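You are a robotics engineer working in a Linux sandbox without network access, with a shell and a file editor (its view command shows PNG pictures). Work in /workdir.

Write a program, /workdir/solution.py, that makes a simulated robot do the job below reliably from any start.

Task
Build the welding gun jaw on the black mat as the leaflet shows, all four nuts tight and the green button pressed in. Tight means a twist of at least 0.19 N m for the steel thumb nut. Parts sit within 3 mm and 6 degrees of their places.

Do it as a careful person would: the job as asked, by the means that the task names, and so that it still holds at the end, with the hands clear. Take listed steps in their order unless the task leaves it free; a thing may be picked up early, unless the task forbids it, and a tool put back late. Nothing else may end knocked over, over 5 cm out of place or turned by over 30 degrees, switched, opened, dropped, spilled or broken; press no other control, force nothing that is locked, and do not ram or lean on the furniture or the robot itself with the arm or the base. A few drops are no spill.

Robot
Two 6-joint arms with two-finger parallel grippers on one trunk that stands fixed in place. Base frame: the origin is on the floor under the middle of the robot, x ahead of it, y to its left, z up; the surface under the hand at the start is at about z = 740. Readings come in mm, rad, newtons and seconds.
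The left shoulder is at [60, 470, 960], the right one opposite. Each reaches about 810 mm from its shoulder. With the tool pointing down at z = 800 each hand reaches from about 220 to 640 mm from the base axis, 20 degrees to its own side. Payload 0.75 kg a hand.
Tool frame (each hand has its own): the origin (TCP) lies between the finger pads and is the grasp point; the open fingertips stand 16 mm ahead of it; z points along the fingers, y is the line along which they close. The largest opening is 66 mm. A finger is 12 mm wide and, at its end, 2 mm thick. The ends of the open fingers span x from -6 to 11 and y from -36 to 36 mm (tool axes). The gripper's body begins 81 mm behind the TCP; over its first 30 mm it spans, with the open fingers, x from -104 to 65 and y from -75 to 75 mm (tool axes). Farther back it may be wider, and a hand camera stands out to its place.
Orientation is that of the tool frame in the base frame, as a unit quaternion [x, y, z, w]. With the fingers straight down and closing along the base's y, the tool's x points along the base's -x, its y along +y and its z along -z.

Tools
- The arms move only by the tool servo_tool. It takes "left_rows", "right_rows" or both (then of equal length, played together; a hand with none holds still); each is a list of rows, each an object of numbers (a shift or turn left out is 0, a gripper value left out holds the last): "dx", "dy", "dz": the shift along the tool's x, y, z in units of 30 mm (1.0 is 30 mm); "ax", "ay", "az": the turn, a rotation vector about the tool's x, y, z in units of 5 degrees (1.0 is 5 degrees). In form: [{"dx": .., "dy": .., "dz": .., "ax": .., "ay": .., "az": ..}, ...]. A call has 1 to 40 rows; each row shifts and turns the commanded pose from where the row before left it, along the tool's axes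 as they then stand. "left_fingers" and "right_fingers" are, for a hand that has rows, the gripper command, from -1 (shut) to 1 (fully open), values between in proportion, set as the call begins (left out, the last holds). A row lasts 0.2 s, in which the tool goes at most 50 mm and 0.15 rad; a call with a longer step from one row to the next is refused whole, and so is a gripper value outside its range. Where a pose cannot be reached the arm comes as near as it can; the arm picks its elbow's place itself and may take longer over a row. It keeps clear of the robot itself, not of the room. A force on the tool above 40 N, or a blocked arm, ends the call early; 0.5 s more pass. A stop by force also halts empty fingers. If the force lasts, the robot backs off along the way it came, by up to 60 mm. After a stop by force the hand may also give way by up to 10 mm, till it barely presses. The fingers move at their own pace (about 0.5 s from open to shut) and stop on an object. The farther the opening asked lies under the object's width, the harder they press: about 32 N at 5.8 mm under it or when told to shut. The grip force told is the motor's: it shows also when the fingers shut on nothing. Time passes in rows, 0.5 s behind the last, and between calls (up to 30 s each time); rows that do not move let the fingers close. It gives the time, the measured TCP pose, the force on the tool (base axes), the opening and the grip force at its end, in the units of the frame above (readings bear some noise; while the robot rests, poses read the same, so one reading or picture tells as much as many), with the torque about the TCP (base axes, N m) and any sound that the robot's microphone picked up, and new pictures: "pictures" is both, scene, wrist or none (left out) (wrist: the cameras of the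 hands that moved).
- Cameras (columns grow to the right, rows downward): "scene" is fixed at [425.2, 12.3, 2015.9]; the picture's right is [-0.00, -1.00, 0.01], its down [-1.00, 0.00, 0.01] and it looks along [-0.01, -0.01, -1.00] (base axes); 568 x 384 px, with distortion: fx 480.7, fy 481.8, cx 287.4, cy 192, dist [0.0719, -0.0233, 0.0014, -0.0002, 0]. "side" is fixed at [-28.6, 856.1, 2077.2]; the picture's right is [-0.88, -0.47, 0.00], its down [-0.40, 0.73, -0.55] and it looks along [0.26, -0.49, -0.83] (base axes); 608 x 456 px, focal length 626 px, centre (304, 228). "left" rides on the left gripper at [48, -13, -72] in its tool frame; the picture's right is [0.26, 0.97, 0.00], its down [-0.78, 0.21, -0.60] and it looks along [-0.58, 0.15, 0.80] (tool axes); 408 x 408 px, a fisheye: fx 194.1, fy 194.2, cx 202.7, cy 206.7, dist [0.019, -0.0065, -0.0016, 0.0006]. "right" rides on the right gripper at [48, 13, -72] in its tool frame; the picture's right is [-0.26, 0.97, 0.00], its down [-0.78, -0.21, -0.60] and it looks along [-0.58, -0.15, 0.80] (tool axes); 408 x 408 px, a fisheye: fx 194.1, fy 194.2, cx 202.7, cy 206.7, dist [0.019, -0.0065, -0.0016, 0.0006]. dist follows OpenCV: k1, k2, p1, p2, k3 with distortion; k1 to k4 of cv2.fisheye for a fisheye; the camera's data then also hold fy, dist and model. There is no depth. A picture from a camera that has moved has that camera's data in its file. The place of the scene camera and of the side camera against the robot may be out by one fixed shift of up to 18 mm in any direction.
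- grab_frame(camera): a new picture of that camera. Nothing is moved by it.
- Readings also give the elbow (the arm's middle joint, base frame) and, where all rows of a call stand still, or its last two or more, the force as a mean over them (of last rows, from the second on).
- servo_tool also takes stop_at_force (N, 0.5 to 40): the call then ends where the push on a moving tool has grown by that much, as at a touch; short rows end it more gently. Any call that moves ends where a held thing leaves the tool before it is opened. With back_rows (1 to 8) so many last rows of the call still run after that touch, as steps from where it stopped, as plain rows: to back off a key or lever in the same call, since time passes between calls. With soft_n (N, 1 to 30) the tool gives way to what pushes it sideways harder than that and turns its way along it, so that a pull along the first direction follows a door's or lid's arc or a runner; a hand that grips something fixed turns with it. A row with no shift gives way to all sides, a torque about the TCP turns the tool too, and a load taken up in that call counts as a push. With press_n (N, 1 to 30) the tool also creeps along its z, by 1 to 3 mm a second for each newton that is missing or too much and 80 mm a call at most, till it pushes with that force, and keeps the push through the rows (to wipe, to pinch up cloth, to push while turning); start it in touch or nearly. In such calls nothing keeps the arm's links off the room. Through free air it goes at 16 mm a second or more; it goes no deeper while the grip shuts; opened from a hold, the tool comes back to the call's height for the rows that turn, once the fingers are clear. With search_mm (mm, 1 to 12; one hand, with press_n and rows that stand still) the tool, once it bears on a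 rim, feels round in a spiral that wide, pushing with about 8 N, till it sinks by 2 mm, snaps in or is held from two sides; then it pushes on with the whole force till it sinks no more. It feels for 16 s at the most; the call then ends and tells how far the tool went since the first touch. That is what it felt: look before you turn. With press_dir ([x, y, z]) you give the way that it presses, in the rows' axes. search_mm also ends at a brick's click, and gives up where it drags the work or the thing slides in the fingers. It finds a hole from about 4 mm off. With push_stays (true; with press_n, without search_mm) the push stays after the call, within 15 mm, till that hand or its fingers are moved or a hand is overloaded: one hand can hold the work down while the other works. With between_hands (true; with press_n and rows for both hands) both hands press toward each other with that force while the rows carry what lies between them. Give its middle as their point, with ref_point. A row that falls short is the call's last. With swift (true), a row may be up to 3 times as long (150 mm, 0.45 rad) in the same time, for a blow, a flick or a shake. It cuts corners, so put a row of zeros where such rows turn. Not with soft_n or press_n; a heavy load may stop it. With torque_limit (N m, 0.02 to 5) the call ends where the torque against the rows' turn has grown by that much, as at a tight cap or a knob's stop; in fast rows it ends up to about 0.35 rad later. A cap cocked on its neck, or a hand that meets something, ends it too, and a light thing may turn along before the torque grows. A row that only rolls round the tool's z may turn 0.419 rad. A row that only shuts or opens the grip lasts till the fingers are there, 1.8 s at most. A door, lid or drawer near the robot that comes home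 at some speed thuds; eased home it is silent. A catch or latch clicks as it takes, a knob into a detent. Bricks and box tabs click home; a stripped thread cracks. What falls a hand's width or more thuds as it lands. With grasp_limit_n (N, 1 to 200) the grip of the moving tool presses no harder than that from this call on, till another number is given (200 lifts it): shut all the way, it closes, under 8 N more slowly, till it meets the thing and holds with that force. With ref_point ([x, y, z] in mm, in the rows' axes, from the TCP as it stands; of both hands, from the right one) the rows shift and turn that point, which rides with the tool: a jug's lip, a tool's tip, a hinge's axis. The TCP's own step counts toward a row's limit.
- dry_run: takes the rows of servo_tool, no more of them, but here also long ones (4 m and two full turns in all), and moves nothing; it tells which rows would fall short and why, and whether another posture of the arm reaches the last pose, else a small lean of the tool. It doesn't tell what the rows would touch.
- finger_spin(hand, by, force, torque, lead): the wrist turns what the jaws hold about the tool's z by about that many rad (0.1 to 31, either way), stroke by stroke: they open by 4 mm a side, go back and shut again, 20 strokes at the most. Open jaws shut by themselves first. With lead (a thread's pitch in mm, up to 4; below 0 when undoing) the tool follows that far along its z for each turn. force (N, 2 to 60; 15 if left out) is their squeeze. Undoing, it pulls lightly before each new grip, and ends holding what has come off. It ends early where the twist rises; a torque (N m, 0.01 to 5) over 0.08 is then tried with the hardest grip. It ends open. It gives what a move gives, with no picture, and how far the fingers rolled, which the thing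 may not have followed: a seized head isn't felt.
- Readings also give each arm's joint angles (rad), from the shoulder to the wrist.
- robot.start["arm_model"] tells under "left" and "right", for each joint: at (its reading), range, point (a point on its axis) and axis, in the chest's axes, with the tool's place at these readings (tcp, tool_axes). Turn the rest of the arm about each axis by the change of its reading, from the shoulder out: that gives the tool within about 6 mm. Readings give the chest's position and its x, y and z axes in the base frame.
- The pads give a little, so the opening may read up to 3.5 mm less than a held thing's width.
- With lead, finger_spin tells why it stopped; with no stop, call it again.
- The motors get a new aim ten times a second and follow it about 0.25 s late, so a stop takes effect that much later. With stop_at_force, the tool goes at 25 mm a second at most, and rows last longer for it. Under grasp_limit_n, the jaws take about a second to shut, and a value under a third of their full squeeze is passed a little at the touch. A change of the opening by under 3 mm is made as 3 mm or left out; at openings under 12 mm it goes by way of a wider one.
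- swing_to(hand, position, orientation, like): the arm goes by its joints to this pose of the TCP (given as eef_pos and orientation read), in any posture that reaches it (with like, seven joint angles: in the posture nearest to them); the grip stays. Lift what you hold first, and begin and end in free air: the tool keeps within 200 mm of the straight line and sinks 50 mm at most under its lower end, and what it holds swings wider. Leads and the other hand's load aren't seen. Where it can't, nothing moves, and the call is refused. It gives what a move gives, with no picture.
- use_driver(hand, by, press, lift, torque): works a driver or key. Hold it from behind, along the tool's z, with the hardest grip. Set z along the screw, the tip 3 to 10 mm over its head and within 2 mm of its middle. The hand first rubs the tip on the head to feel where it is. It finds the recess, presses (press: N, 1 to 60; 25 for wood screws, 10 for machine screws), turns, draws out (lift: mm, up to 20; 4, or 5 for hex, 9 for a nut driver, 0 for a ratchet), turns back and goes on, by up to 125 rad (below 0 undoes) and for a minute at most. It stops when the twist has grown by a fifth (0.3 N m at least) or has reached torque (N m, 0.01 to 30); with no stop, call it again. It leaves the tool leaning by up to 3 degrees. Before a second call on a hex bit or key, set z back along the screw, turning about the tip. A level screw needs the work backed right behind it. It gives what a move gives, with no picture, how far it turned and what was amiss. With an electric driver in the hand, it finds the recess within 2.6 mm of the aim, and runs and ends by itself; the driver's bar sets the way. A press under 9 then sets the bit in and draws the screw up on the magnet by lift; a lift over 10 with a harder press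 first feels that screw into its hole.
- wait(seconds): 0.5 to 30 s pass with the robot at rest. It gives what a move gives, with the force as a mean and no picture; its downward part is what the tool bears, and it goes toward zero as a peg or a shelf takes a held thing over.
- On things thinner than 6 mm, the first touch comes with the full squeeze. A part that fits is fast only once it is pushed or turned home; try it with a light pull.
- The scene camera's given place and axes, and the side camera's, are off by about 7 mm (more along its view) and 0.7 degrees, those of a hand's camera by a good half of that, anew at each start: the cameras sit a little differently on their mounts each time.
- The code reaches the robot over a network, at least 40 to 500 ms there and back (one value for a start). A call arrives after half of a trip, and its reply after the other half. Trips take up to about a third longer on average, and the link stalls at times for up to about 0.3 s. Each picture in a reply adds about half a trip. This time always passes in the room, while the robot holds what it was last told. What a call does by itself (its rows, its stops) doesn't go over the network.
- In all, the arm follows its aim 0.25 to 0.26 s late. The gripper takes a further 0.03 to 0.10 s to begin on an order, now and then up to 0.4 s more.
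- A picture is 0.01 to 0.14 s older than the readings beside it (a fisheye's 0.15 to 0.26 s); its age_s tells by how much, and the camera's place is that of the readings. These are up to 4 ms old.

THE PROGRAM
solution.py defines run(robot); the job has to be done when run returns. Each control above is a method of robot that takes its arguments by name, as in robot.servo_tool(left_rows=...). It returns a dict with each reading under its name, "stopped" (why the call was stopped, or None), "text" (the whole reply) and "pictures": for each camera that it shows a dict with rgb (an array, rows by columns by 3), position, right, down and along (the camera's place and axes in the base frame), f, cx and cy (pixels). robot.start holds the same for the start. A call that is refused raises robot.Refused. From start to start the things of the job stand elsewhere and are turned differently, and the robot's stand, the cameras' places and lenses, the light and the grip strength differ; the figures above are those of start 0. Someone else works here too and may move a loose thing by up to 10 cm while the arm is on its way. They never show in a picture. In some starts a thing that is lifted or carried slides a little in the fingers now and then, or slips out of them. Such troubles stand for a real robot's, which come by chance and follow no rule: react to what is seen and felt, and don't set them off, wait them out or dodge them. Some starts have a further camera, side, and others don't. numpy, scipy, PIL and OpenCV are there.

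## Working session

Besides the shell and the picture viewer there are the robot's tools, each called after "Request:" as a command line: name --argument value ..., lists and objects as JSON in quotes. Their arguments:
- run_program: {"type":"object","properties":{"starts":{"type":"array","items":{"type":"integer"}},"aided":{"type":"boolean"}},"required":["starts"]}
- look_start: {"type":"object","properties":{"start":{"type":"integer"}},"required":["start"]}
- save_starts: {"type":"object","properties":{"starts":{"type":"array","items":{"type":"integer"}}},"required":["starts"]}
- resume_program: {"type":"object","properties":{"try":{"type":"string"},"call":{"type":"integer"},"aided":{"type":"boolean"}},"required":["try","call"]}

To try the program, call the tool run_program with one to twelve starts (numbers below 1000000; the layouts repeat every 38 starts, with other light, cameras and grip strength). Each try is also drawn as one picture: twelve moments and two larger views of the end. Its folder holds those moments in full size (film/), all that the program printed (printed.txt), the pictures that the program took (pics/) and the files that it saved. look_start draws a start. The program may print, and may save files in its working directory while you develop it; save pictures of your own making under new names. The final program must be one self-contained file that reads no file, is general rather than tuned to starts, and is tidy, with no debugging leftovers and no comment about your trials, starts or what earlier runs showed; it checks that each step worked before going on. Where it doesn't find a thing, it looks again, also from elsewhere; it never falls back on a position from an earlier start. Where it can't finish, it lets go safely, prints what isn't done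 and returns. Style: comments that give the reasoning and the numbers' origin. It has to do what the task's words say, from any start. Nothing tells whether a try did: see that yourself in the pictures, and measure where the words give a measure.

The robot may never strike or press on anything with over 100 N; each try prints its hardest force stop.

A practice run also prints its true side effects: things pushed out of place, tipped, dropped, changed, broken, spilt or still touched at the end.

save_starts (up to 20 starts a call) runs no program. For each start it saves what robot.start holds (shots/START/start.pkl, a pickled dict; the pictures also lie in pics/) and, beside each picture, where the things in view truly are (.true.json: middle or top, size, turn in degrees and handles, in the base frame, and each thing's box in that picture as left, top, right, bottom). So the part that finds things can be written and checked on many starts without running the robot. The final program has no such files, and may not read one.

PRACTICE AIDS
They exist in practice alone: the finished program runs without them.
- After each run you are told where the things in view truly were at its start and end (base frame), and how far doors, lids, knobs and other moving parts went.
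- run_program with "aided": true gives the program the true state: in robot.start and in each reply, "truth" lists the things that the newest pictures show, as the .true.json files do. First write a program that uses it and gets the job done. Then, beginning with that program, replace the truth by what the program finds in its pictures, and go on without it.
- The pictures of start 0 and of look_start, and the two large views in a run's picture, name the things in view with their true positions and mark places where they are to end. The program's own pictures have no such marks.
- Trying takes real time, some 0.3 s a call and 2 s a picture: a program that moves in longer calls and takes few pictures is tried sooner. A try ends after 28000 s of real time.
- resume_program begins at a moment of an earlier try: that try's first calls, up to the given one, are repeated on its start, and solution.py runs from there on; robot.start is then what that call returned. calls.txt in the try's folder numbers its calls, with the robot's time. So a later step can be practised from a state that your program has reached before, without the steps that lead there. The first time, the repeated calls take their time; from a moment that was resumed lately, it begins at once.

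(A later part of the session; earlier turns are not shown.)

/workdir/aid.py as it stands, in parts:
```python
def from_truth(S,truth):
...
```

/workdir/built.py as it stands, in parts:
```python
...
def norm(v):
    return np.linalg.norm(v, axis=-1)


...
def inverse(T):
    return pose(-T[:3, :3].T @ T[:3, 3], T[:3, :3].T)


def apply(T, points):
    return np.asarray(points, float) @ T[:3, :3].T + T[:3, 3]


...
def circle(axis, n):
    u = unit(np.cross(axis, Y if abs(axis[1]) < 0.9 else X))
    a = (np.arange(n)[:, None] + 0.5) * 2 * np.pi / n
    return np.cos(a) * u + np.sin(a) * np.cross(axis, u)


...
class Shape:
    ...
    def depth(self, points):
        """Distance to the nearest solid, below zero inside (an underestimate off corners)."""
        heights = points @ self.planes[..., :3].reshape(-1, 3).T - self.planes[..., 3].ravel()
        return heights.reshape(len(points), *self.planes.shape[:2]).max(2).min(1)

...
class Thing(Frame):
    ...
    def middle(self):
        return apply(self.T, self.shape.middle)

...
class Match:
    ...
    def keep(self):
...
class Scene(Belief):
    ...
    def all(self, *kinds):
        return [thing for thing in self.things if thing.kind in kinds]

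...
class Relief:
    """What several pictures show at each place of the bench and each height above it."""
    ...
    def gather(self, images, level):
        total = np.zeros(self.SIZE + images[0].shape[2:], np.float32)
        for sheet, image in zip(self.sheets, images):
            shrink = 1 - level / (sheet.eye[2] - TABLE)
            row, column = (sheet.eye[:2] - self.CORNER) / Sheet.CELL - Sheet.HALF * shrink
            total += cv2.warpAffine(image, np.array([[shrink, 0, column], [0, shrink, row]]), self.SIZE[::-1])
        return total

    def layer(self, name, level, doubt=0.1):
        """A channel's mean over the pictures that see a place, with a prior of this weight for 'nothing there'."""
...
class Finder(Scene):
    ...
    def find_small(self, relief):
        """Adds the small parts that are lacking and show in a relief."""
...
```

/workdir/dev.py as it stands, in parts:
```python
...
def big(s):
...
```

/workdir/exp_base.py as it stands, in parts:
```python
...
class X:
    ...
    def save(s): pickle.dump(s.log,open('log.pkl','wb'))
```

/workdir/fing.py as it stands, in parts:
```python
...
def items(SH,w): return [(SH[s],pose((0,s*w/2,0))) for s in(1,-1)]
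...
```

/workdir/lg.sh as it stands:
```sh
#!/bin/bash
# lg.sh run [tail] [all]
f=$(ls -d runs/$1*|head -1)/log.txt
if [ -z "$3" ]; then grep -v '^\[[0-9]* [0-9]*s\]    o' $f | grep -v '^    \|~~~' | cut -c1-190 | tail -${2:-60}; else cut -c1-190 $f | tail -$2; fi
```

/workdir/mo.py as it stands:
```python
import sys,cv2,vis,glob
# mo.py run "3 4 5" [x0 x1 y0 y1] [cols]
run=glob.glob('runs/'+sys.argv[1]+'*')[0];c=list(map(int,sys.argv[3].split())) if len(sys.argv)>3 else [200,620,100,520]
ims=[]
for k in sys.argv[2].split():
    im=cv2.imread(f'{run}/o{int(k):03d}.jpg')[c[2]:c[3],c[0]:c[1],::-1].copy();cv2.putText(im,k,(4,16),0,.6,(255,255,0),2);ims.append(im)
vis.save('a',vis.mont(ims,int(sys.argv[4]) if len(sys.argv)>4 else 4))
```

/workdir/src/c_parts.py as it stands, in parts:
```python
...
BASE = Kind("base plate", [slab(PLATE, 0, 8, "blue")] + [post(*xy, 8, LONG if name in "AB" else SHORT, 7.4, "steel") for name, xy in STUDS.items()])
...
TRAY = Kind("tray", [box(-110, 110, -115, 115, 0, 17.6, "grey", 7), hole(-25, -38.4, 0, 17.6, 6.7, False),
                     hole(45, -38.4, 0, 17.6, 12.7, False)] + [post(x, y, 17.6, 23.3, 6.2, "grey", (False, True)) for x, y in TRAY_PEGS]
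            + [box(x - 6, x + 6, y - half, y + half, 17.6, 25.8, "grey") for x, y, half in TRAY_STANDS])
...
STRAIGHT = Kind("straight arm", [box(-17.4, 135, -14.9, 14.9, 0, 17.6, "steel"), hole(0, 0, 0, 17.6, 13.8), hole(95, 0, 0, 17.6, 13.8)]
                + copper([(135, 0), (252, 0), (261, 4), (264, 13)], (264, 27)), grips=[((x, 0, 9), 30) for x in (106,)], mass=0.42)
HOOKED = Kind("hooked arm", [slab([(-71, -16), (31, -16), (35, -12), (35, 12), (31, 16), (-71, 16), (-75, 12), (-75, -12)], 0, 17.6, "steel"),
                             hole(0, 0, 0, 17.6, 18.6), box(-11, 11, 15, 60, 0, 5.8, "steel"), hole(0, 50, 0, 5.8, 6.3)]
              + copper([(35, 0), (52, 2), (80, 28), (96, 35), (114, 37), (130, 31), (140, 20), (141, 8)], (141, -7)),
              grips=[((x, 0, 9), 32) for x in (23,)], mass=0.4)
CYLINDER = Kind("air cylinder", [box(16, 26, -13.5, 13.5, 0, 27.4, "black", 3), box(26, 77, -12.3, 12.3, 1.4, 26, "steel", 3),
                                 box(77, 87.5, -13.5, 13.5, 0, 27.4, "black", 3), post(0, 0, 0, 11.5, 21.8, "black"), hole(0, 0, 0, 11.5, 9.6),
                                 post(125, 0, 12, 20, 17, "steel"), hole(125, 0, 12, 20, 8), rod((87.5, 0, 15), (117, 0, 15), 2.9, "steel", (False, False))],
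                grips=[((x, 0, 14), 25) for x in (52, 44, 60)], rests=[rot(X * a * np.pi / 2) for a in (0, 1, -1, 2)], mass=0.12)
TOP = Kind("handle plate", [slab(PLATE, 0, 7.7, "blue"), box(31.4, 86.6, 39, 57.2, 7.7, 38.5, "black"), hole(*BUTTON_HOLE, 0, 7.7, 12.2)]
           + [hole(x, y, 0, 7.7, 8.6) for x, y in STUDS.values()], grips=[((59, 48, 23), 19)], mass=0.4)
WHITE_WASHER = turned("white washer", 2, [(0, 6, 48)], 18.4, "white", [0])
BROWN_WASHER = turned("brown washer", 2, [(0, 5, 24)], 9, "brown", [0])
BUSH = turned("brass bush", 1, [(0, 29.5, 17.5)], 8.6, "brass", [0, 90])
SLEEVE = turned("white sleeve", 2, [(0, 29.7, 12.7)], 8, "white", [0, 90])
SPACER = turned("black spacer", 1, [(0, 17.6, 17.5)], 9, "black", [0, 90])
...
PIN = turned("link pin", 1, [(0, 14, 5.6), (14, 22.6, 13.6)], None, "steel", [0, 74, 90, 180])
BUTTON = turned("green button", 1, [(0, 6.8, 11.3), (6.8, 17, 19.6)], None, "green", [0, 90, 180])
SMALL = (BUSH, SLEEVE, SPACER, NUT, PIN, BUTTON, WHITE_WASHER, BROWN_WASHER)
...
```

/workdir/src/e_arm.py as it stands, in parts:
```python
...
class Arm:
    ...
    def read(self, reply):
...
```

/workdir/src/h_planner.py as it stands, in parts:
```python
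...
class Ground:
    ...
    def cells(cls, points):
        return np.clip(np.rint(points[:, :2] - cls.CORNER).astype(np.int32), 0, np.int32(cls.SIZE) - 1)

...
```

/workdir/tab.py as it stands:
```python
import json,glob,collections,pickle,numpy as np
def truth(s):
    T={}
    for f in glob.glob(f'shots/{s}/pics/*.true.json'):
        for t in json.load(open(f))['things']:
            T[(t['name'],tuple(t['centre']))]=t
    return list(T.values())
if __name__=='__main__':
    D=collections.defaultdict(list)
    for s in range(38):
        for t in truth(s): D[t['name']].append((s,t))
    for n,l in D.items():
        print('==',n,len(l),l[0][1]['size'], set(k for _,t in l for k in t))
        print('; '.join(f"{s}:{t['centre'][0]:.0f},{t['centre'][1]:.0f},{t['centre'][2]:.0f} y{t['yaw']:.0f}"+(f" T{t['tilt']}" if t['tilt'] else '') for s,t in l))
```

View /workdir/v/a.png

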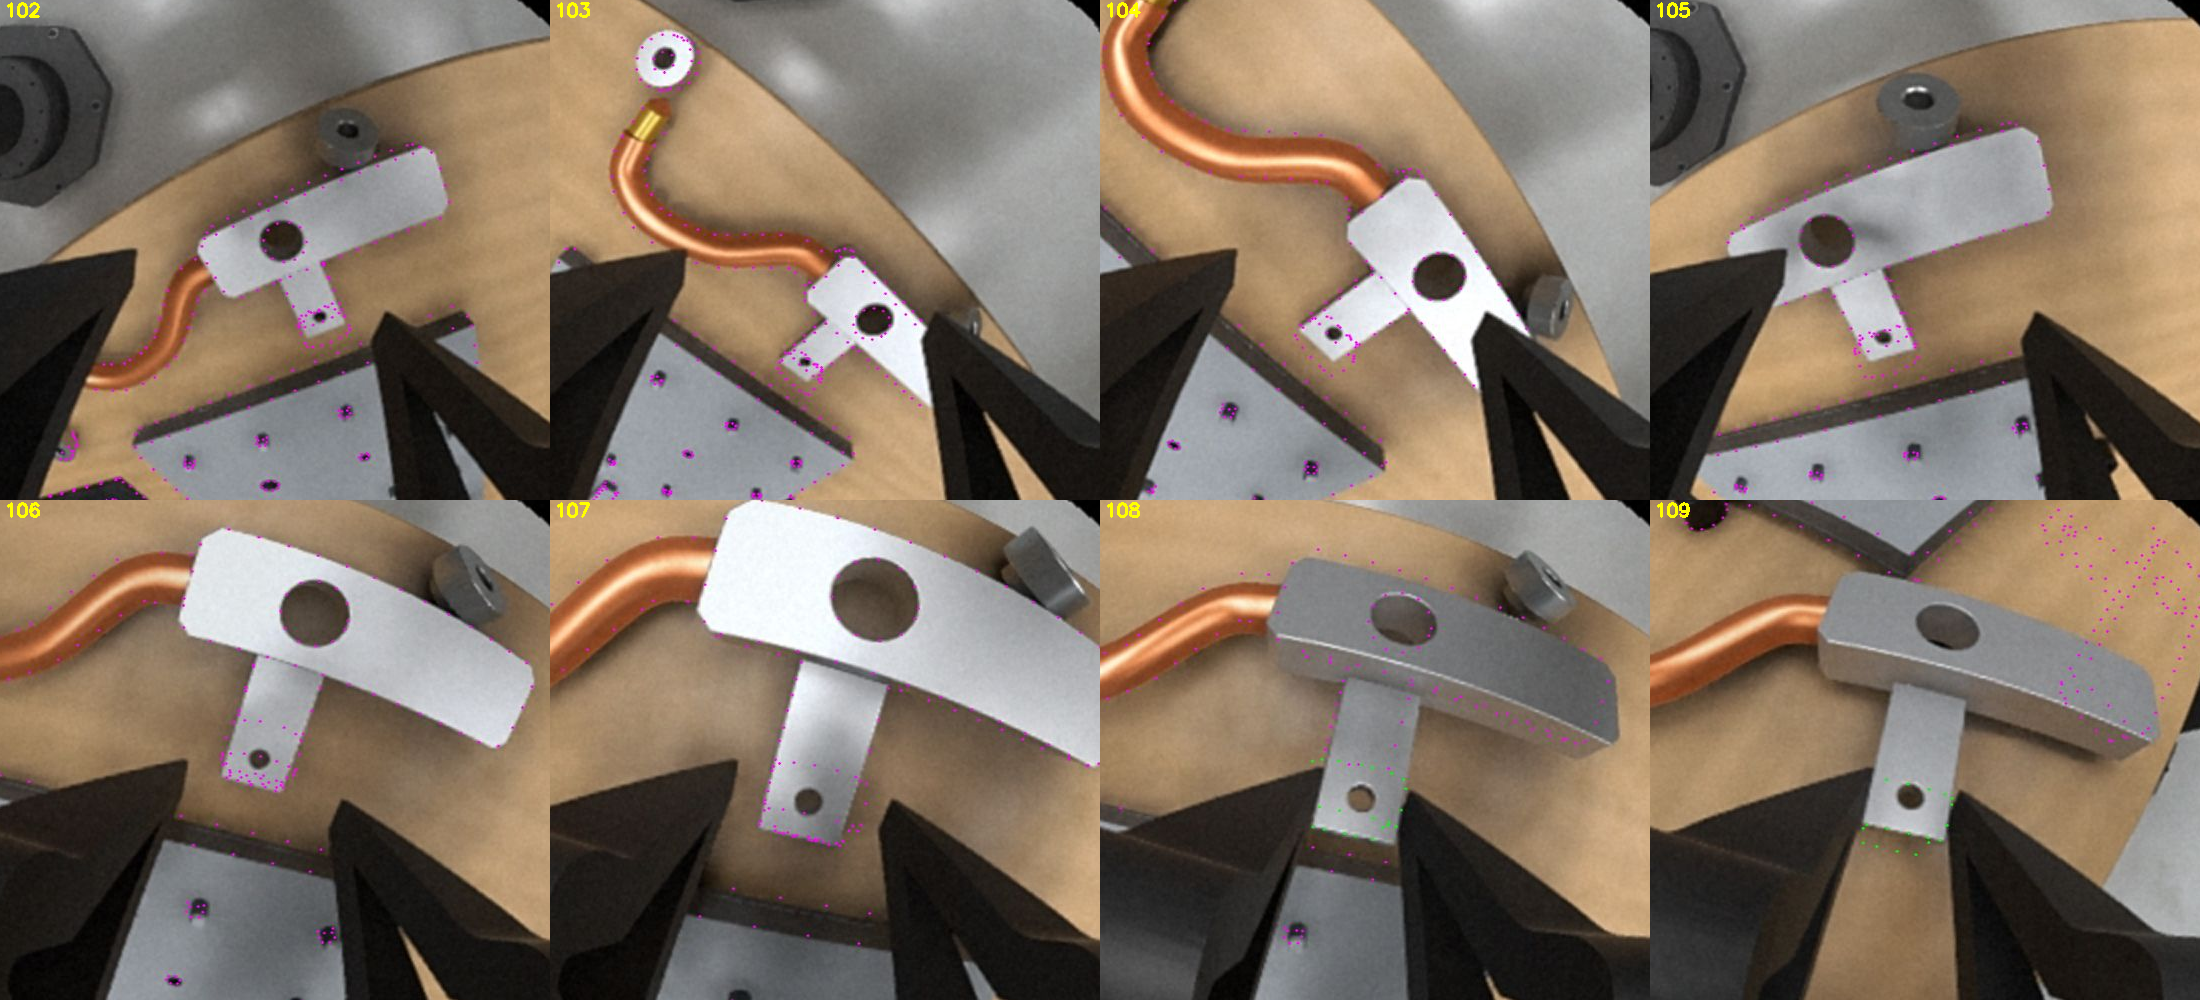

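```bash
cd /workdir; cat t24.py; echo ------; cat dev.py; echo -----; cat t20.py; echo ----; cat x3.py; ls runs | tr '\n' ' '; du -sh runs; df -h . | tail -1; ls runs/036_start12 | grep -v '^o[0-9]' | tr '\n' ' '; ls runs/036_start12/pics | head -4; cat runs/036_start12/pics/$(ls runs/036_start12/pics | grep json | sed -n 8p) | head -c 900
```

```text
from dev import *
import tab
exec(open('aid.py').read())
F=Fake(0)
res=[]
for s in range(38):
    S=Scene();arms=[Arm(F,S,h) for h in('left','right')];from_truth(S,tab.truth(s));B=S.one(BASE).T
    def need(p,free,a):
        P=apply(B,p)
        for t in range(0,62,2):
            for sg in(1,-1):
                if free: az=np.arctan2(*(P-a.tool.shoulder)[1::-1]);R=rot(Z*az)@rot(-Y*t*DEG)@DOWN
                else: R=B[:3,:3]@rot(Y*sg*t*DEG)@DOWN
                q=a.tool.solve(pose(P,R)@pose((0,0,-10)))
                if q[2]>LOWEST[2] and q[4]>LOWEST[4]: return t
        return 99
    out=[]
    for n,p,free in(('A',(0,0,75),1),('B',(95,0,75),1),('P',(120,50,75),1),('C',(-5,100,75),1),('pin',(120,100,50),1),('but',(50,95,65),1),('strip',(47,0,70),0),('hook',(120,50,75),0),('cyl',(47,100,80),0),('top',(59,48,90),0)):
        out.append(f"{n} {need(p,free,arms[0]):2d}/{need(p,free,arms[1]):2d}")
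    res.append((B[0,3],B[1,3],s,' '.join(out)))
for x,y,s,o in sorted(res): print(f'{s:2d} {x:.0f},{y:4.0f} {o}')
------
import glob,pickle,json,sys,time,os
os.environ.setdefault('OPENBLAS_NUM_THREADS','1')
def _load():
    src=''.join(open(f).read() for f in sorted(glob.glob('/workdir/src/*.py')))
    if not os.path.exists('/workdir/built.py') or open('/workdir/built.py').read()!=src: open('/workdir/built.py','w').write(src)
_load()
from built import *
import vis
np.set_printoptions(precision=2,suppress=True,linewidth=170)
def draw(v,S,things=None,s=2,col=(255,0,255),im=None):
    if im is None: im=cv2.resize(v.rgb,None,fx=s,fy=s,interpolation=cv2.INTER_CUBIC)
    for _,t,L in S.sightings(v,S.things if things is None else things,farthest=700,least=1):
        for p in v.pixels(L['points']):
            cv2.circle(im,tuple(np.round(((p+.5)*s-.5)*4).astype(int)),2,col,-1,cv2.LINE_AA,2)
    return im
def rect(v,T,x0,x1,y0,y1,z=0,res=0.25,grid=10):
    a,b=np.meshgrid(np.arange(x0,x1,res),np.arange(y1,y0,-res))
    P=apply(T,np.stack([a,b,a*0+z],-1));m=v.pixels(P).astype(np.float32)
    im=cv2.remap(v.rgb,m,None,cv2.INTER_CUBIC)
    if grid:
        for x in range(int(np.ceil(x0/grid))*grid,int(x1),grid):
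            for y in range(int(np.ceil(y0/grid))*grid,int(y1),grid):
                cv2.circle(im,(int(round((x-x0)/res)),int(round((y1-y)/res))),2 if x or y else 4,(0,255,0) if x%(5*grid) or y%(5*grid) else (255,0,0),-1)
    return im
class Fake:
    def __init__(s,n): s.start=pickle.load(open(f'/workdir/shots/{n}/start.pkl','rb')) if isinstance(n,int) else n
def survey_data(s):
    return pickle.load(open(sorted(glob.glob(f'/workdir/runs/*_start{s}/survey.pkl'))[0],'rb'))
def replay(s):
    d=survey_data(s);S=Scene();F=Fake(d['start']);arms={h:Arm(F,S,h) for h in('left','right')}
    for side,r in d['log']:
        arms[side].read(r);S.take(arms[side],r['pictures'][side])
    return S,arms,d
def big(s):
    d=survey_data(s);S=Finder();F=Fake(d['start']);arms={h:Arm(F,S,h) for h in('left','right')}
    for side,r in d['log']:
        arms[side].read(r);S.take(arms[side],r['pictures'][side])
    for a in arms.values():
        vs=[v for v in S.views if v.arm is a];a.wood=wood_colour(vs);S.calibrate(vs[:2])
    assert S.find_furniture()
    for k in S.lacking((MAT,TRAY,STRAIGHT,HOOKED,TOP,STRIP,CYLINDER,RACK,LEAFLET)): print('   MISSING',k.name)
    return S,arms,d
-----
from dev import *
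import tab
OFF={STRIP:('brown insulating strip',(0,0,3)),STRAIGHT:('straight copper arm',(127.5,7.5,9)),HOOKED:('hooked copper arm',(37.5,22,9)),CYLINDER:('small air cylinder',(61,0,14)),TOP:('blue handle plate',(61.5,51,20))}
NAME={WHITE_WASHER:'white thrust washer',BROWN_WASHER:'brown insulating washer',BUSH:'brass pivot bush',SLEEVE:'white insulating sleeve',SPACER:'black spacer',PIN:'steel link pin',BUTTON:'green trigger button'}
for s in map(int,sys.argv[1:]):
    t=time.time();S,arms,d=big(s);T=tab.truth(s);out=[];t1=time.time()
    S.find_small(Relief(S.views))
    for th in S.things:
        tilt=angle_between(th.T[:3,2],Z)/DEG
        if th.kind in OFF:
            n,o=OFF[th.kind];p=apply(th.T,o);tr=min((x for x in T if x['name']==n),key=lambda x:norm(x['centre']-p))
            if th.share<.78 or norm(p-tr['centre'])>8 or tilt>1.5: out.append(f"{th.kind.name[:5]} {th.share:.2f} e{norm(p-tr['centre']):.0f} t{tilt:.0f}")
        if th.kind in NAME:
            e=min([norm(x['centre']-th.middle) for x in T if x['name']==NAME[th.kind]]+[999])
            if e>9 or th.merit<15 or tilt>8: out.append(f"{'WRONG ' if e>9 else ''}{th.kind.name.split()[1]} m{th.merit:.0f} {th.share:.2f} e{e:.0f} t{tilt:.0f}")
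        if th.kind is NUT: out.append(f"N m{th.merit:.0f} z{th.middle[2]-740:.0f} t{tilt:.0f}")
    l=S.one(LEAFLET) or S.one(TRAY);r=S.one(RACK)
    print(s,f'{t1-t:.0f}+{time.time()-t1:.0f}s leaf {l.share:.2f}',(l.T[:2,3]-S.one(MAT).middle[:2]).round(),'rack',r and round(float(r.share),2),'LACK',[k.name for k in S.lacking(SMALL)],'\n    ',' | '.join(out),flush=True)
    ims=[]
    for th in S.all(*SMALL):
        if th.kind in(WHITE_WASHER,BROWN_WASHER): continue
        for v in (S.facing(th,S.views,2)*2)[:2]:
            c=v.pixels(th.middle);im=draw(v,S,[th],s=3);ims.append(cv2.getRectSubPix(im,(90,90),tuple(map(float,c*3+1))))
    vis.save(f's{s}',vis.mont(ims,20))
----
import pickle,time
def leaning(lean,towards,looks):
    """Tool pointing down, its camera looking along azimuth `looks`, fingers leaned by `lean` towards an azimuth."""
    return rot(np.array([np.sin(towards),-np.cos(towards),0])*lean)@rot(Z*looks)@DOWN
def stations(arm):
    ys=(620,480,340,200,60) if arm.side=='left' else (-400,-240,-80)
    out=[]
    for row,(x,lean) in enumerate(((370,0),(540,22),(330,0))):
        for i,y in enumerate(ys[::(-1)**row]):
            radial=np.arctan2(y-arm.tool.shoulder[1],x-arm.tool.shoulder[0])
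            looks=(-1)**i*28*DEG if row<2 else radial-arm.sign*(150-45*(i%2))*DEG
            out.append(pose((x,y,885),leaning(lean*DEG,radial,looks)))
    return out
def run(robot):
    S=Scene();arms=[Arm(robot,S,h) for h in('left','right')];log=[]
    for a in arms: a.swing(a.tool.solve(pose((330,a.sign*640,1000),DOWN)))
    fixed={c:robot.grab_frame(camera=c)['pictures'][c] for c in ('scene',)}
    for a in arms:
        home=a.q
        for T in stations(a):
            assert a.slack(T)>0,(T,a.tool.readings_for(T)/DEG)
            q=a.tool.readings_for(T);n=int(abs(q-a.q).max()/.12)+1
            r=a.follow([a.q+(q-a.q)*(k+1)/n for k in range(n)],45,2,pictures='wrist')
            if r['stopped']: print(r['stopped']);a.swing(a.q)
            log.append((a.side,r))
        a.swing(home)
    st={k:v for k,v in robot.start.items()}
    pickle.dump(dict(start=st,fixed=fixed,log=log),open('survey.pkl','wb'))
    print(a.reply['time'])
003_start0 004_start20 005_start20 006_start11 006_start26 006_start27 006_start6 007_start11 007_start27 008_start41 008_start42 009_start41 010_start41 011_start41 012_start0 012_start1 012_start10 012_start11 012_start2 012_start3 012_start4 012_start5 012_start6 012_start7 012_start8 012_start9 013_start1 013_start20 014_start1 015_start20 016_start1 016_start2 017_start1 018_start1 019_start1 020_start1 021_start1 022_start1 023_start1 024_start1 025_start1 026_start1 027_start1 028_start1 029_start1 030_start1 031_start1 032_start1 033_start1 034_start1 035_start1 036_start0 036_start12 036_start20 036_start29 036_start5 036_start7 1.3G	runs
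/dev/vda        252G  3.6G   78G   5% /
calls.txt ck_149_465.9.pkl ck_175_533.8.pkl ck_277_803.3.pkl ck_28_94.0.pkl ck_52_198.9.pkl ck_65_238.2.pkl ck_78_276.1.pkl ck_91_312.8.pkl film film.png log.txt moves.pkl pics printed.txt solution.py 000_left.json
000_left.png
000_right.json
000_right.png
{"position": [318.1, 211.7, 957.1], "right": [0.2248, 0.9744, 0.0004], "down": [0.7798, -0.1801, 0.5996], "along": [0.5844, -0.1344, -0.8003], "f": 194.1, "cx": 202.7, "cy": 206.7, "fy": 194.2, "dist": [0.019, -0.0065, -0.0016, 0.0006], "model": "fisheye", "age_s": 0.201}
```

```bash
cd /workdir; sed -i 's/if e>9 or th.merit<15 or tilt>8/if e>9 or th.merit<22 or th.share<.55 or tilt>8/; s/out.append(f"N m{th.merit:.0f} z/out.append(f"N m{th.merit:.0f} {th.share:.2f} z/' t20.py; (python3 t20.py 0 1 2 3 4 5 > v/o1.txt 2>&1 &  python3 t20.py 6 7 8 9 10 11 > v/o2.txt 2>&1; wait); cat v/o1.txt v/o2.txt; grep -h "confirm" runs/0[23]*/log.txt | grep -o "confirm [A-Za-z]* .*" | sed -E "s/confirm (True|False) \[[^]]*\] \[\('([a-z]*)', ([0-9-]*), ([0-9.]*),.*/\1 \2 \3 \4/" | sort -k2,2 -k4,4n | uniq | awk '{printf "%s%s:%s/%s ", substr($1,1,1),$2,$3,$4}' | cut -c1-2500
```

```text
0 23+19s leaf 0.32 [171.  15.] rack 0.74 LACK [] 
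     strai 0.92 e8 t0 | bush m70 0.72 e3 t90 | N m44 0.76 z8 t178 | N m32 0.81 z8 t0 | N m29 0.86 z7 t0 | sleeve m21 0.96 e2 t1 | N m19 0.39 z5 t179 | WRONG pin m16 0.74 e488 t1
1 22+16s leaf 0.88 [199.  42.] rack 0.64 LACK [] 
     N m88 0.84 z8 t1 | N m65 0.84 z7 t1 | N m38 0.83 z26 t1 | N m38 0.91 z24 t0 | spacer m8 0.75 e4 t0
2 20+19s leaf 0.83 [154.  14.] rack 0.75 LACK [] 
     N m71 0.92 z8 t1 | N m67 0.91 z8 t0 | sleeve m49 0.92 e4 t89 | N m39 0.67 z3 t3 | N m38 0.61 z9 t0 | pin m21 0.95 e5 t1
3 22+24s leaf 0.86 [186.  35.] rack 0.66 LACK [] 
     hooke 0.86 e9 t0 | WRONG washer m125 0.82 e10 t0 | N m98 0.96 z26 t1 | WRONG spacer m65 0.96 e10 t0 | WRONG button m56 0.98 e10 t2 | WRONG bush m40 0.93 e9 t0 | N m40 0.74 z26 t1 | N m39 0.88 z7 t179 | N m22 0.74 z26 t1 | sleeve m22 0.94 e6 t0 | washer m9 0.90 e8 t2
4 21+16s leaf 0.98 [162.  21.] rack 0.7 LACK ['brass bush'] 
     N m63 0.82 z8 t180 | N m46 0.79 z26 t0 | N m36 0.55 z11 t179 | N m34 0.85 z8 t1 | spacer m20 0.90 e4 t1
5 23+21s leaf 0.91 [217. 145.] rack 0.83 LACK ['white sleeve', 'black spacer'] 
     air c 0.85 e3 t90 | N m84 0.94 z8 t1 | bush m72 0.91 e4 t88 | N m68 0.91 z8 t0 | N m54 0.93 z8 t1 | N m19 0.50 z10 t93 | sleeve m17 0.99 e2 t2 | washer m15 0.93 e3 t2
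6 21+16s leaf 0.90 [173.  13.] rack 0.71 LACK [] 
     N m94 0.90 z7 t1 | N m87 0.83 z8 t1 | N m82 0.87 z8 t179 | N m80 0.91 z8 t1 | button m36 0.59 e4 t178 | sleeve m16 0.89 e4 t1
   MISSING leaflet
7 23+16s leaf 0.73 [  6. 316.] rack 0.74 LACK ['brass bush'] 
     brown 0.87 e10 t0 | N m92 0.89 z8 t180 | N m68 0.84 z9 t1 | N m67 0.84 z26 t1 | N m23 0.82 z6 t0 | button m19 0.83 e3 t1 | WRONG sleeve m19 0.71 e444 t84 | WRONG pin m16 0.52 e158 t77
8 22+20s leaf 0.85 [136.  46.] rack 0.65 LACK [] 
     brown 0.83 e11 t0 | brown 0.67 e1 t0 | N m80 0.87 z8 t1 | N m66 0.82 z8 t0 | N m52 0.77 z7 t0 | N m51 0.81 z8 t1 | WRONG sleeve m9 0.72 e57 t101
   MISSING leaflet
9 23+16s leaf 0.76 [  5. 317.] rack 0.7 LACK [] 
     hooke 0.91 e9 t0 | brown 0.78 e5 t0 | N m86 0.95 z8 t1 | N m74 0.93 z8 t0 | N m74 0.96 z9 t1 | WRONG button m44 0.99 e14 t1 | WRONG washer m44 0.64 e14 t1 | WRONG washer m42 0.63 e12 t0 | WRONG washer m38 0.99 e10 t2 | N m34 0.77 z13 t89 | WRONG sleeve m31 0.89 e9 t1 | WRONG washer m30 0.96 e10 t2 | WRONG pin m26 0.90 e12 t0 | WRONG bush m24 0.76 e15 t1 | WRONG spacer m16 0.73 e14 t0 | WRONG sleeve m12 0.94 e10 t1
10 22+18s leaf 0.85 [198. -11.] rack 0.77 LACK [] 
     brown 0.90 e11 t0 | N m80 0.87 z26 t2 | N m79 0.87 z8 t0 | N m63 0.88 z26 t0 | N m60 0.94 z7 t1
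11 25+18s leaf 0.64 [186.   5.] rack 0.71 LACK [] 
     N m83 0.83 z8 t1 | N m82 0.90 z9 t2 | N m59 0.83 z8 t1 | N m51 0.85 z8 t1 | sleeve m20 0.97 e4 t0
cFalse:[509./23. cFalse:[416./374. Tbush:129/0.82 Tbush:129/0.85 Tbush:48/0.87 Tbush:131/0.92 Tbush:89/0.92 Tbush:134/0.94 Tbush:135/0.94 Tbush:103/0.97 Tbush:134/0.98 Tbush:137/0.98 Tbutton:104/0.98 Tbutton:105/0.98 Tnut:20/0.34 Tnut:28/0.36 Tnut:26/0.37 Tnut:21/0.38 Tnut:22/0.4 Tnut:24/0.41 Tnut:27/0.41 Tnut:25/0.43 Tnut:65/0.72 Tnut:109/0.73 Tnut:114/0.78 Tnut:111/0.79 Tnut:74/0.81 Tnut:116/0.82 Tnut:119/0.83 Tnut:57/0.83 Tnut:113/0.85 Tnut:115/0.85 Tnut:83/0.91 Tpin:31/0.73 Tpin:41/0.82 Tpin:68/0.96 Tsleeve:62/0.39 Tsleeve:58/0.41 Tsleeve:58/0.42 Tsleeve:62/0.44 Tsleeve:53/0.77 Tsleeve:71/0.88 Tsleeve:60/0.89 Tsleeve:74/0.91 Tsleeve:63/0.92 Tsleeve:95/0.94 Tsleeve:90/0.95 Tsleeve:87/0.96 Tsleeve:79/0.98 Tsleeve:89/0.98 Tspacer:71/0.88 Tspacer:96/0.93 Tspacer:101/0.97 Fwasher:76/0.3 Fwasher:94/0.3 Twasher:75/0.3 Fwasher:71/0.31 Fwasher:84/0.36 Fwasher:89/0.41 Fwasher:97/0.41 Fwasher:71/0.43 Fwasher:77/0.43 Fwasher:74/0.44 Fwasher:91/0.45 Twasher:59/0.45 Twasher:166/0.83 Twasher:152/0.85 Twasher:197/0.86 Twasher:355/0.86 Twasher:179/0.87 Twasher:352/0.87 Twasher:349/0.89 Twasher:351/0.89 Twasher:352/0.89 Twasher:353/0.89 Twasher:355/0.89 Twasher:132/0.9 Twasher:354/0.9 Twasher:177/0.93 Twasher:172/0.94 Twasher:100/0.99 Twasher:108/0.99 
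```

```bash
cd /workdir; cat > t31.py <<'E'
from dev import *
import tab
NAME={WHITE_WASHER:'white thrust washer',BROWN_WASHER:'brown insulating washer',BUSH:'brass pivot bush',SLEEVE:'white insulating sleeve',SPACER:'black spacer',PIN:'steel link pin',BUTTON:'green trigger button'}
for s in map(int,sys.argv[1:]):
    S,arms,d=big(s);T=tab.truth(s);R=Relief(S.views)
    o=S.oddities;keep=[]
    S.oddities=lambda *a:keep.append(o(*a)) or keep[0]
    S.find_small(R)
    off=np.median([min((x['centre']-t.middle for x in T if x['name']==NAME[t.kind]),key=norm) for t in S.all(*NAME) if any(x['name']==NAME[t.kind] for x in T)],0)
    print(s,'unknown',len(S.unknown),'odd',len(keep[0]),off)
    for k,n in NAME.items():
        for x in T:
            if x['name']==n and all(norm(x['centre']-off-t.middle)>9 for t in S.all(k)):
                p=x['centre']-off
                near=[(i,round(float(w),2),round(norm((q-p)[:2]))) for i,(w,q) in enumerate(keep[0]) if norm((q-p)[:2])<22]
                ans=[(a[2].name.split()[1],round(float(a[0])),round(float(a[1]),2),round(norm(apply(a[3],a[2].shape.middle)-p))) for a in S.answers if norm((apply(a[3],a[2].shape.middle)-p)[:2])<20]
                print('   MISS',n,x['centre'],'odd',near,'unk rank',[i for i,q in enumerate(S.unknown) if norm((q-p)[:2])<20],ans)
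    im=np.clip(R.gather([sh.rgb.astype(np.float32)*sh.weight[...,None] for sh in R.sheets],8)/(R.layer('seen',8)[...,None]+1e-3),0,255).astype(np.uint8)
    im=cv2.resize(im,None,fx=2,fy=2)
    for i,q in enumerate(S.unknown): c=tuple(map(int,2*R.cells(q[None])[0]));cv2.circle(im,c,9,(255,0,0),1);cv2.putText(im,str(i),(c[0]+8,c[1]),0,.4,(255,0,0))
    for t in S.all(*SMALL): c=tuple(map(int,2*R.cells(t.middle[None])[0]));cv2.circle(im,c,14,(0,255,0),1);cv2.putText(im,f'{t.kind.name.split()[1][:3]}{t.merit:.0f}',(c[0]+12,c[1]+12),0,.4,(0,90,0))
    cv2.polylines(im,[2*R.cells(S.bench)],True,(0,0,255))
    vis.save(f's{s}',im[:,150:])
E
(python3 t31.py 0 4 5 > v/o1.txt 2>&1 &  python3 t31.py 7 8 > v/o2.txt 2>&1; wait); cat v/o1.txt v/o2.txt
```

```text
   MISSING leaflet
0 unknown 23 odd 40 [0.31 0.87 1.09]
4 unknown 21 odd 40 [-3.38  2.49  0.66]
5 unknown 25 odd 40 [-2.08 -2.68  0.65]
   MISS white insulating sleeve [267.0, 387.0, 756.0] odd [(11, 0.6, 2)] unk rank [2] [('nut', 14, 0.68, 3), ('nut', 13, 0.63, 4), ('nut', 12, 0.64, 2), ('nut', 12, 0.69, 1), ('nut', 4, 0.61, 2)]
   MISS black spacer [454.0, 231.0, 767.0] odd [(5, 0.87, 2)] unk rank [0] []
   MISSING leaflet
7 unknown 23 odd 40 [-2.57  0.3   0.41]
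   MISS brass pivot bush [348.0, 357.0, 773.0] odd [(8, 0.67, 4)] unk rank [1] []
   MISS white insulating sleeve [578.0, 377.0, 773.0] odd [(9, 0.62, 9)] unk rank [2] [('sleeve', 16, 0.92, 1)]
   MISS steel link pin [489.0, 229.0, 747.0] odd [(4, 0.75, 1)] unk rank [0] [('pin', 7, 0.65, 1), ('pin', 6, 0.57, 3)]
8 unknown 22 odd 40 [ 3.24 -1.66  0.6 ]
   MISS white insulating sleeve [225.0, 384.0, 773.0] odd [] unk rank [] []
```

```bash
cd /workdir; python3 - <<'E'
import cv2,vis,numpy as np
vis.save('a',np.vstack([cv2.imread(f'v/s{k}.png')[:,:,::-1] for k in (8,5)]))
E
```

```text
(no output)
```

View /workdir/v/a.png

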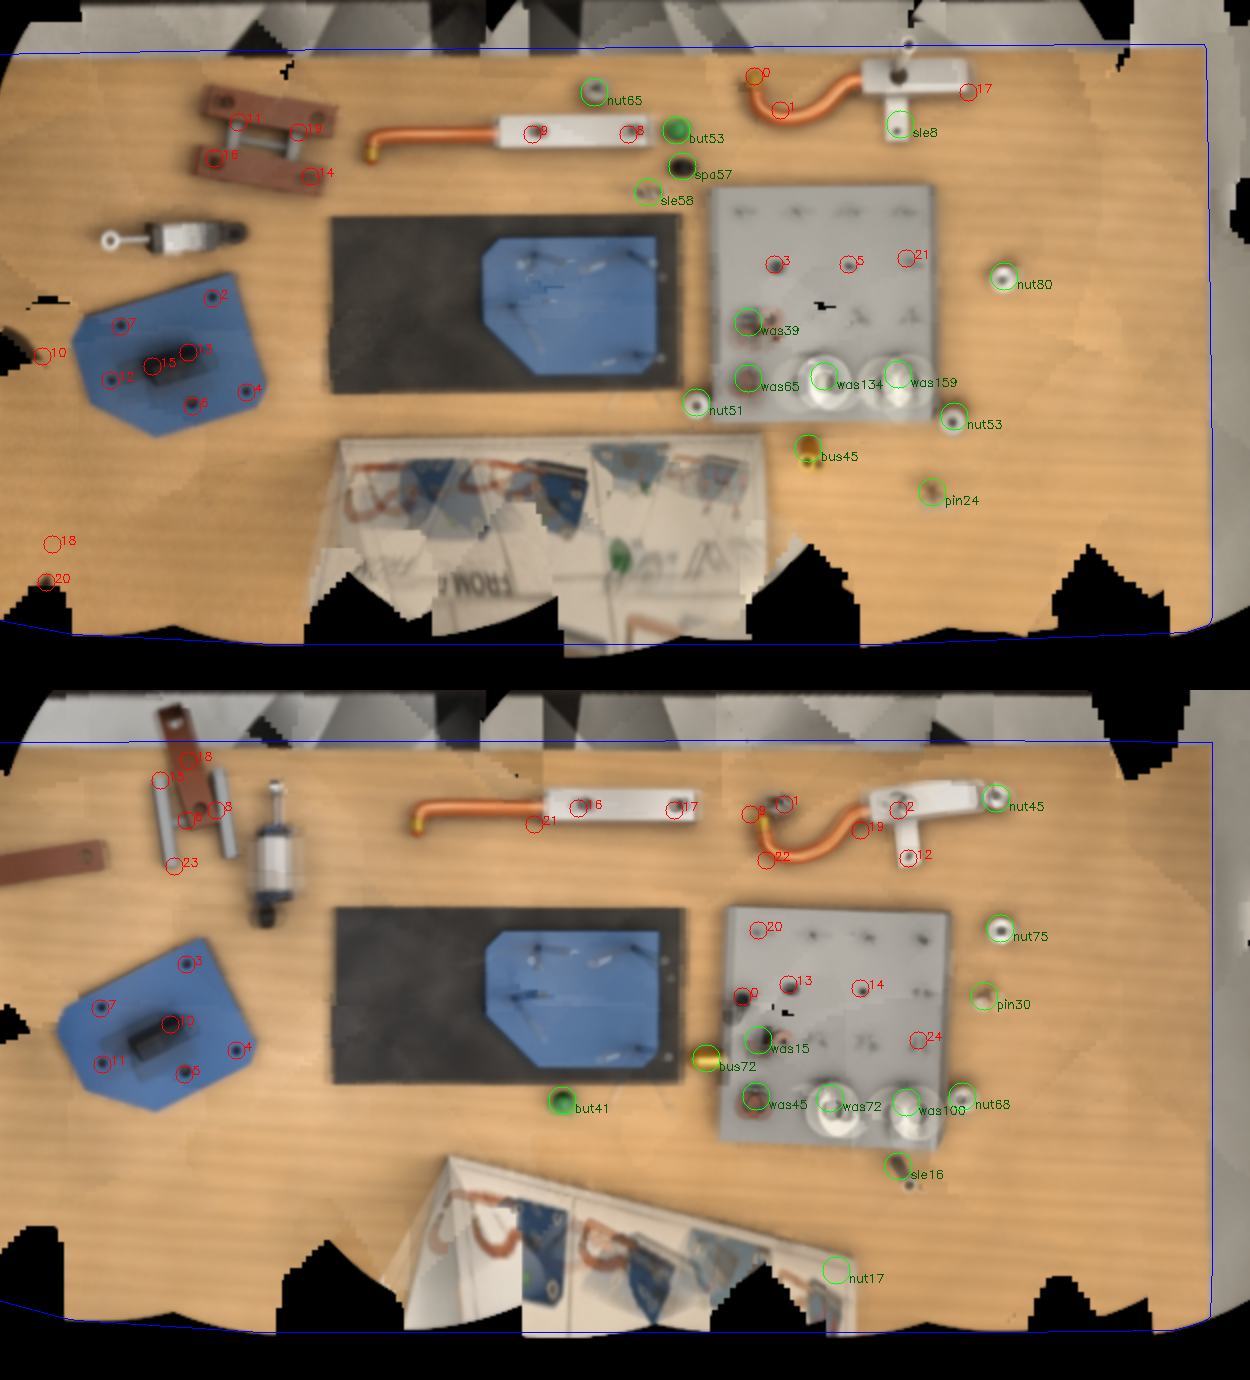

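```bash
cd /workdir; cat aid.py | head -40; cat > t32.py <<'E'
from dev import *
import tab
exec(open('aid.py').read())
for s in range(38):
    T=tab.truth(s);S=Scene();from_truth(S,T);out=[]
    for x in T:
        n=x['name'].split()[-1]
        if n in('sleeve','bush','spacer','pin','button'):
            c=np.array(x['centre']);foot=x['foot_top_z'][0]-740
            big=min(S.all(STRAIGHT,HOOKED,TRAY,TOP,BASE,CYLINDER),key=lambda t:t.shape.depth(apply(inverse(t.T),c[None]))[0])
            dd=big.shape.depth(apply(inverse(big.T),c[None]))[0]
            if foot>1.5 or dd<8: out.append(f"{n} f{foot:.0f} t{x['tilt']} {big.kind.name[:5]}{apply(inverse(big.T),c)[:2].round().astype(int).tolist()}")
            elif x['tilt']>10 and n in('sleeve','bush','spacer'): out.append(f"{n} lies")
        elif x['tilt']>1 : out.append(f"**{x['name'].split()[0]} {n} tilt {x['tilt']}")
        elif n=='strip' and x['centre'][2]<750 or n=='washer' and x['centre'][2]<760: out.append(f'**{n} low')
    print(s,' | '.join(out))
E
python3 t32.py
```

```text
def from_truth(S,truth):
    T={}
    for t in truth: T.setdefault(t['name'],[]).append(t)
    w=max(T['white thrust washer'],key=lambda t:t['centre'][1])['centre']
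    W=flat_pose(50*round((w[0]-30)/50)+30,50*round((w[1]-37)/50)+37,740,-90*DEG)
    pl=lambda a,b:RESTING+spread((a,a,0),(0,0,b))
    S.put(TRAY,W@pose((75,-75,0)),pl(3,1));S.put(MAT,W@pose((392,-75.5,0)),pl(3,1));S.put(BASE,W@pose((267.5,-125,2.2)),pl(3,1)+spread((0,0,.7),0))
    for k,name,off in ((WHITE_WASHER,'white thrust washer',(0,0,-3)),(BROWN_WASHER,'brown insulating washer',(0,0,-2.5)),(STRIP,'brown insulating strip',(0,0,-3)),
      (STRAIGHT,'straight copper arm',(-127.5,-7.5,-9)),(HOOKED,'hooked copper arm',(-37.5,-22,-9)),(CYLINDER,'small air cylinder',(-61,0,-14)),(TOP,'blue handle plate',(-61.5,-51,-20)),
      (BUSH,'brass pivot bush',(0,0,-15)),(SLEEVE,'white insulating sleeve',(0,0,-15)),(SPACER,'black spacer',(0,0,-9)),(PIN,'steel link pin',(0,0,-11.3)),(BUTTON,'green trigger button',(0,0,-9))):
        for t in T.get(name,[]):
            if not t['tilt']: S.put(k,flat_pose(*t['centre'],t['yaw']*DEG)@pose(off),pl(1.5,1)+spread((0,0,.4),0))
0 sleeve f18 t0 hooke[-67, 8] | bush lies
1 sleeve f18 t0 tray[92, -93]
2 sleeve lies
3 pin f6 t0 tray[-9, -36]
4 bush f18 t0 tray[82, -67]
5 **brown strip tilt 3 | sleeve f-1 t27 hooke[1, 2] | **strip low | sleeve f0 t0 tray[-75, 119] | bush lies | **small cylinder tilt 90 | spacer f18 t0 tray[81, -51] | button f0 t0 base [68, 104]
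6 
7 sleeve f18 t0 tray[-15, 23] | sleeve f18 t0 tray[-61, -44] | bush f18 t0 hooke[9, -14]
8 sleeve f18 t0 hooke[2, -10]
9 sleeve f0 t0 tray[59, -122]
10 sleeve f6 t0 hooke[-8, 41]
11 
12 bush lies
13 sleeve f3 t0 base [-49, 108] | sleeve lies
14 bush lies
15 sleeve f18 t0 tray[108, 38] | bush f18 t0 tray[108, -21]
16 bush f18 t0 tray[62, -58]
17 sleeve lies | bush f18 t0 tray[6, -24]
18 sleeve f18 t0 tray[88, 111] | sleeve f18 t0 tray[-58, -27]
19 sleeve lies | sleeve f0 t0 hooke[6, -24] | bush lies | spacer lies
20 
21 sleeve lies | spacer f18 t0 tray[69, -41]
22 bush lies
23 
24 sleeve f18 t0 hooke[23, -3] | sleeve f18 t0 tray[-9, -21] | spacer lies
25 bush lies
26 spacer f18 t0 tray[93, -69]
27 sleeve lies | bush lies
28 sleeve lies | spacer f18 t0 tray[51, -19]
29 sleeve f18 t0 tray[45, -74]
30 sleeve f18 t0 tray[-36, -106] | spacer f18 t0 tray[-97, -103]
31 sleeve f18 t0 tray[1, -37] | bush f18 t0 strai[37, 3]
32 sleeve f18 t0 tray[-57, -26] | sleeve f18 t0 tray[-4, 28] | bush lies
33 sleeve f9 t69 hooke[-3, 4]
34 
35 bush f6 t0 hooke[4, 55]
36 sleeve f18 t0 tray[2, -76] | sleeve lies | spacer f18 t0 tray[81, -32]
37 sleeve f3 t0 base [-49, 66] | spacer lies
```

```bash
cd /workdir; ./lg.sh 036_start29 900 all | awk '/SEAT 1/{f=1} f' | sed -n 12,36p | cut -c1-110; python3 - <<'E'
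import subprocess,re
t=open('/workdir/runs/036_start29/log.txt').read().split('SEAT 1')[1].split('h 53.8')[1]
n=re.findall(r' o(\d+) ',t)[:8];print(n)
subprocess.run(['python3','mo.py','036_start29',' '.join(n),'170 650 120 560','4'])
E
```

```text
[63 228s]    o21 l 0.79 s1.5 n4 F[-8.66  8.21 -0.59] w11.8 z849 cpu0.1
[63 228s]      gate 62.0 h 77.2 miss [ 0.15  0.02 -0.14 -0.03 -0.43]
[64 230s]    o22 l 0.78 s1.9 n4 F[ 3.44 -3.09 11.08] w11.8 z837 cpu0.0
[64 230s]      gate 62.0 h 65.7 miss [ 1.54 -1.36  0.06 -0.23 -0.06]
[65 232s]    o23 l 0.79 s3.1 n4 F[ 0.96 -2.16 12.3 ] w11.8 z837 cpu0.1
[65 232s]      gate 62.0 h 65.6 miss [ 2.9   0.61  0.43 -0.32 -0.34]
[65 232s]      wobble
[66 236s]    o24 l 0.76 s1.1 n4 F[-7.94  7.61  0.25] w11.8 z825 cpu0.1
[66 236s]      gate 62.0 h 53.8 miss [-0.73 -0.59 -1.15  1.    0.07]
[67 240s]    o25 l 0.66 s1.7 n4 F[-5.7   6.02  9.49] w11.8 z782 cpu0.1
[67 240s]      gate 62.0 h 9.7 miss [-0.65 -0.59 -0.62  0.61  0.18]
[67 240s]      wobble
[68 244s]    o26 l 0.70 s2.1 n4 F[-6.37  6.89  4.13] w11.8 z781 cpu0.1
[68 244s]      gate 62.0 h 9.1 miss [-0.48 -0.3   0.43 -0.49 -0.09]
[70 248s]    o27 l 0.73 s2.8 n4 F[-1.07  1.19 -2.8 ] w28.8 z807 cpu0.1
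[70 248s]   TROUBLE the white sleeve does not sit right
[73 252s]    o28 l 0.80 s2.5 n4 F[-0.74  1.16 -2.73] w36.9 z842 cpu0.1
[74 255s]    o29 l 0.75 s2.3 n5 F[ 2.44 -2.29  1.72] w65.8 z825 cpu0.1
[75 259s]    o30 l 0.74 s1.5 n4 F[ 3.79 -3.67 -1.68] w65.8 z829 cpu0.1
[75 259s]   confirm False [509.  23. 769.] [] cpu0.3
[75 259s]   TROUBLE the white sleeve is not where it was
[78 263s]    o31 l 0.79 s2.2 n4 F[-0.46  1.05 -3.  ] w65.8 z836 cpu0.0
[78 263s]   SEARCH white sleeve [508.58  22.57 755.  ]
[79 266s]    o32 l 0.86 s1.5 n6 F[ 4.89 -6.31 -0.72] w65.8 z881 cpu0.1
[80 269s]    o33 l 0.79 s1.8 n6 F[-6.63  5.07 -0.91] w65.8 z878 cpu0.1
['25', '26', '27', '28', '29', '30', '31', '32']
```

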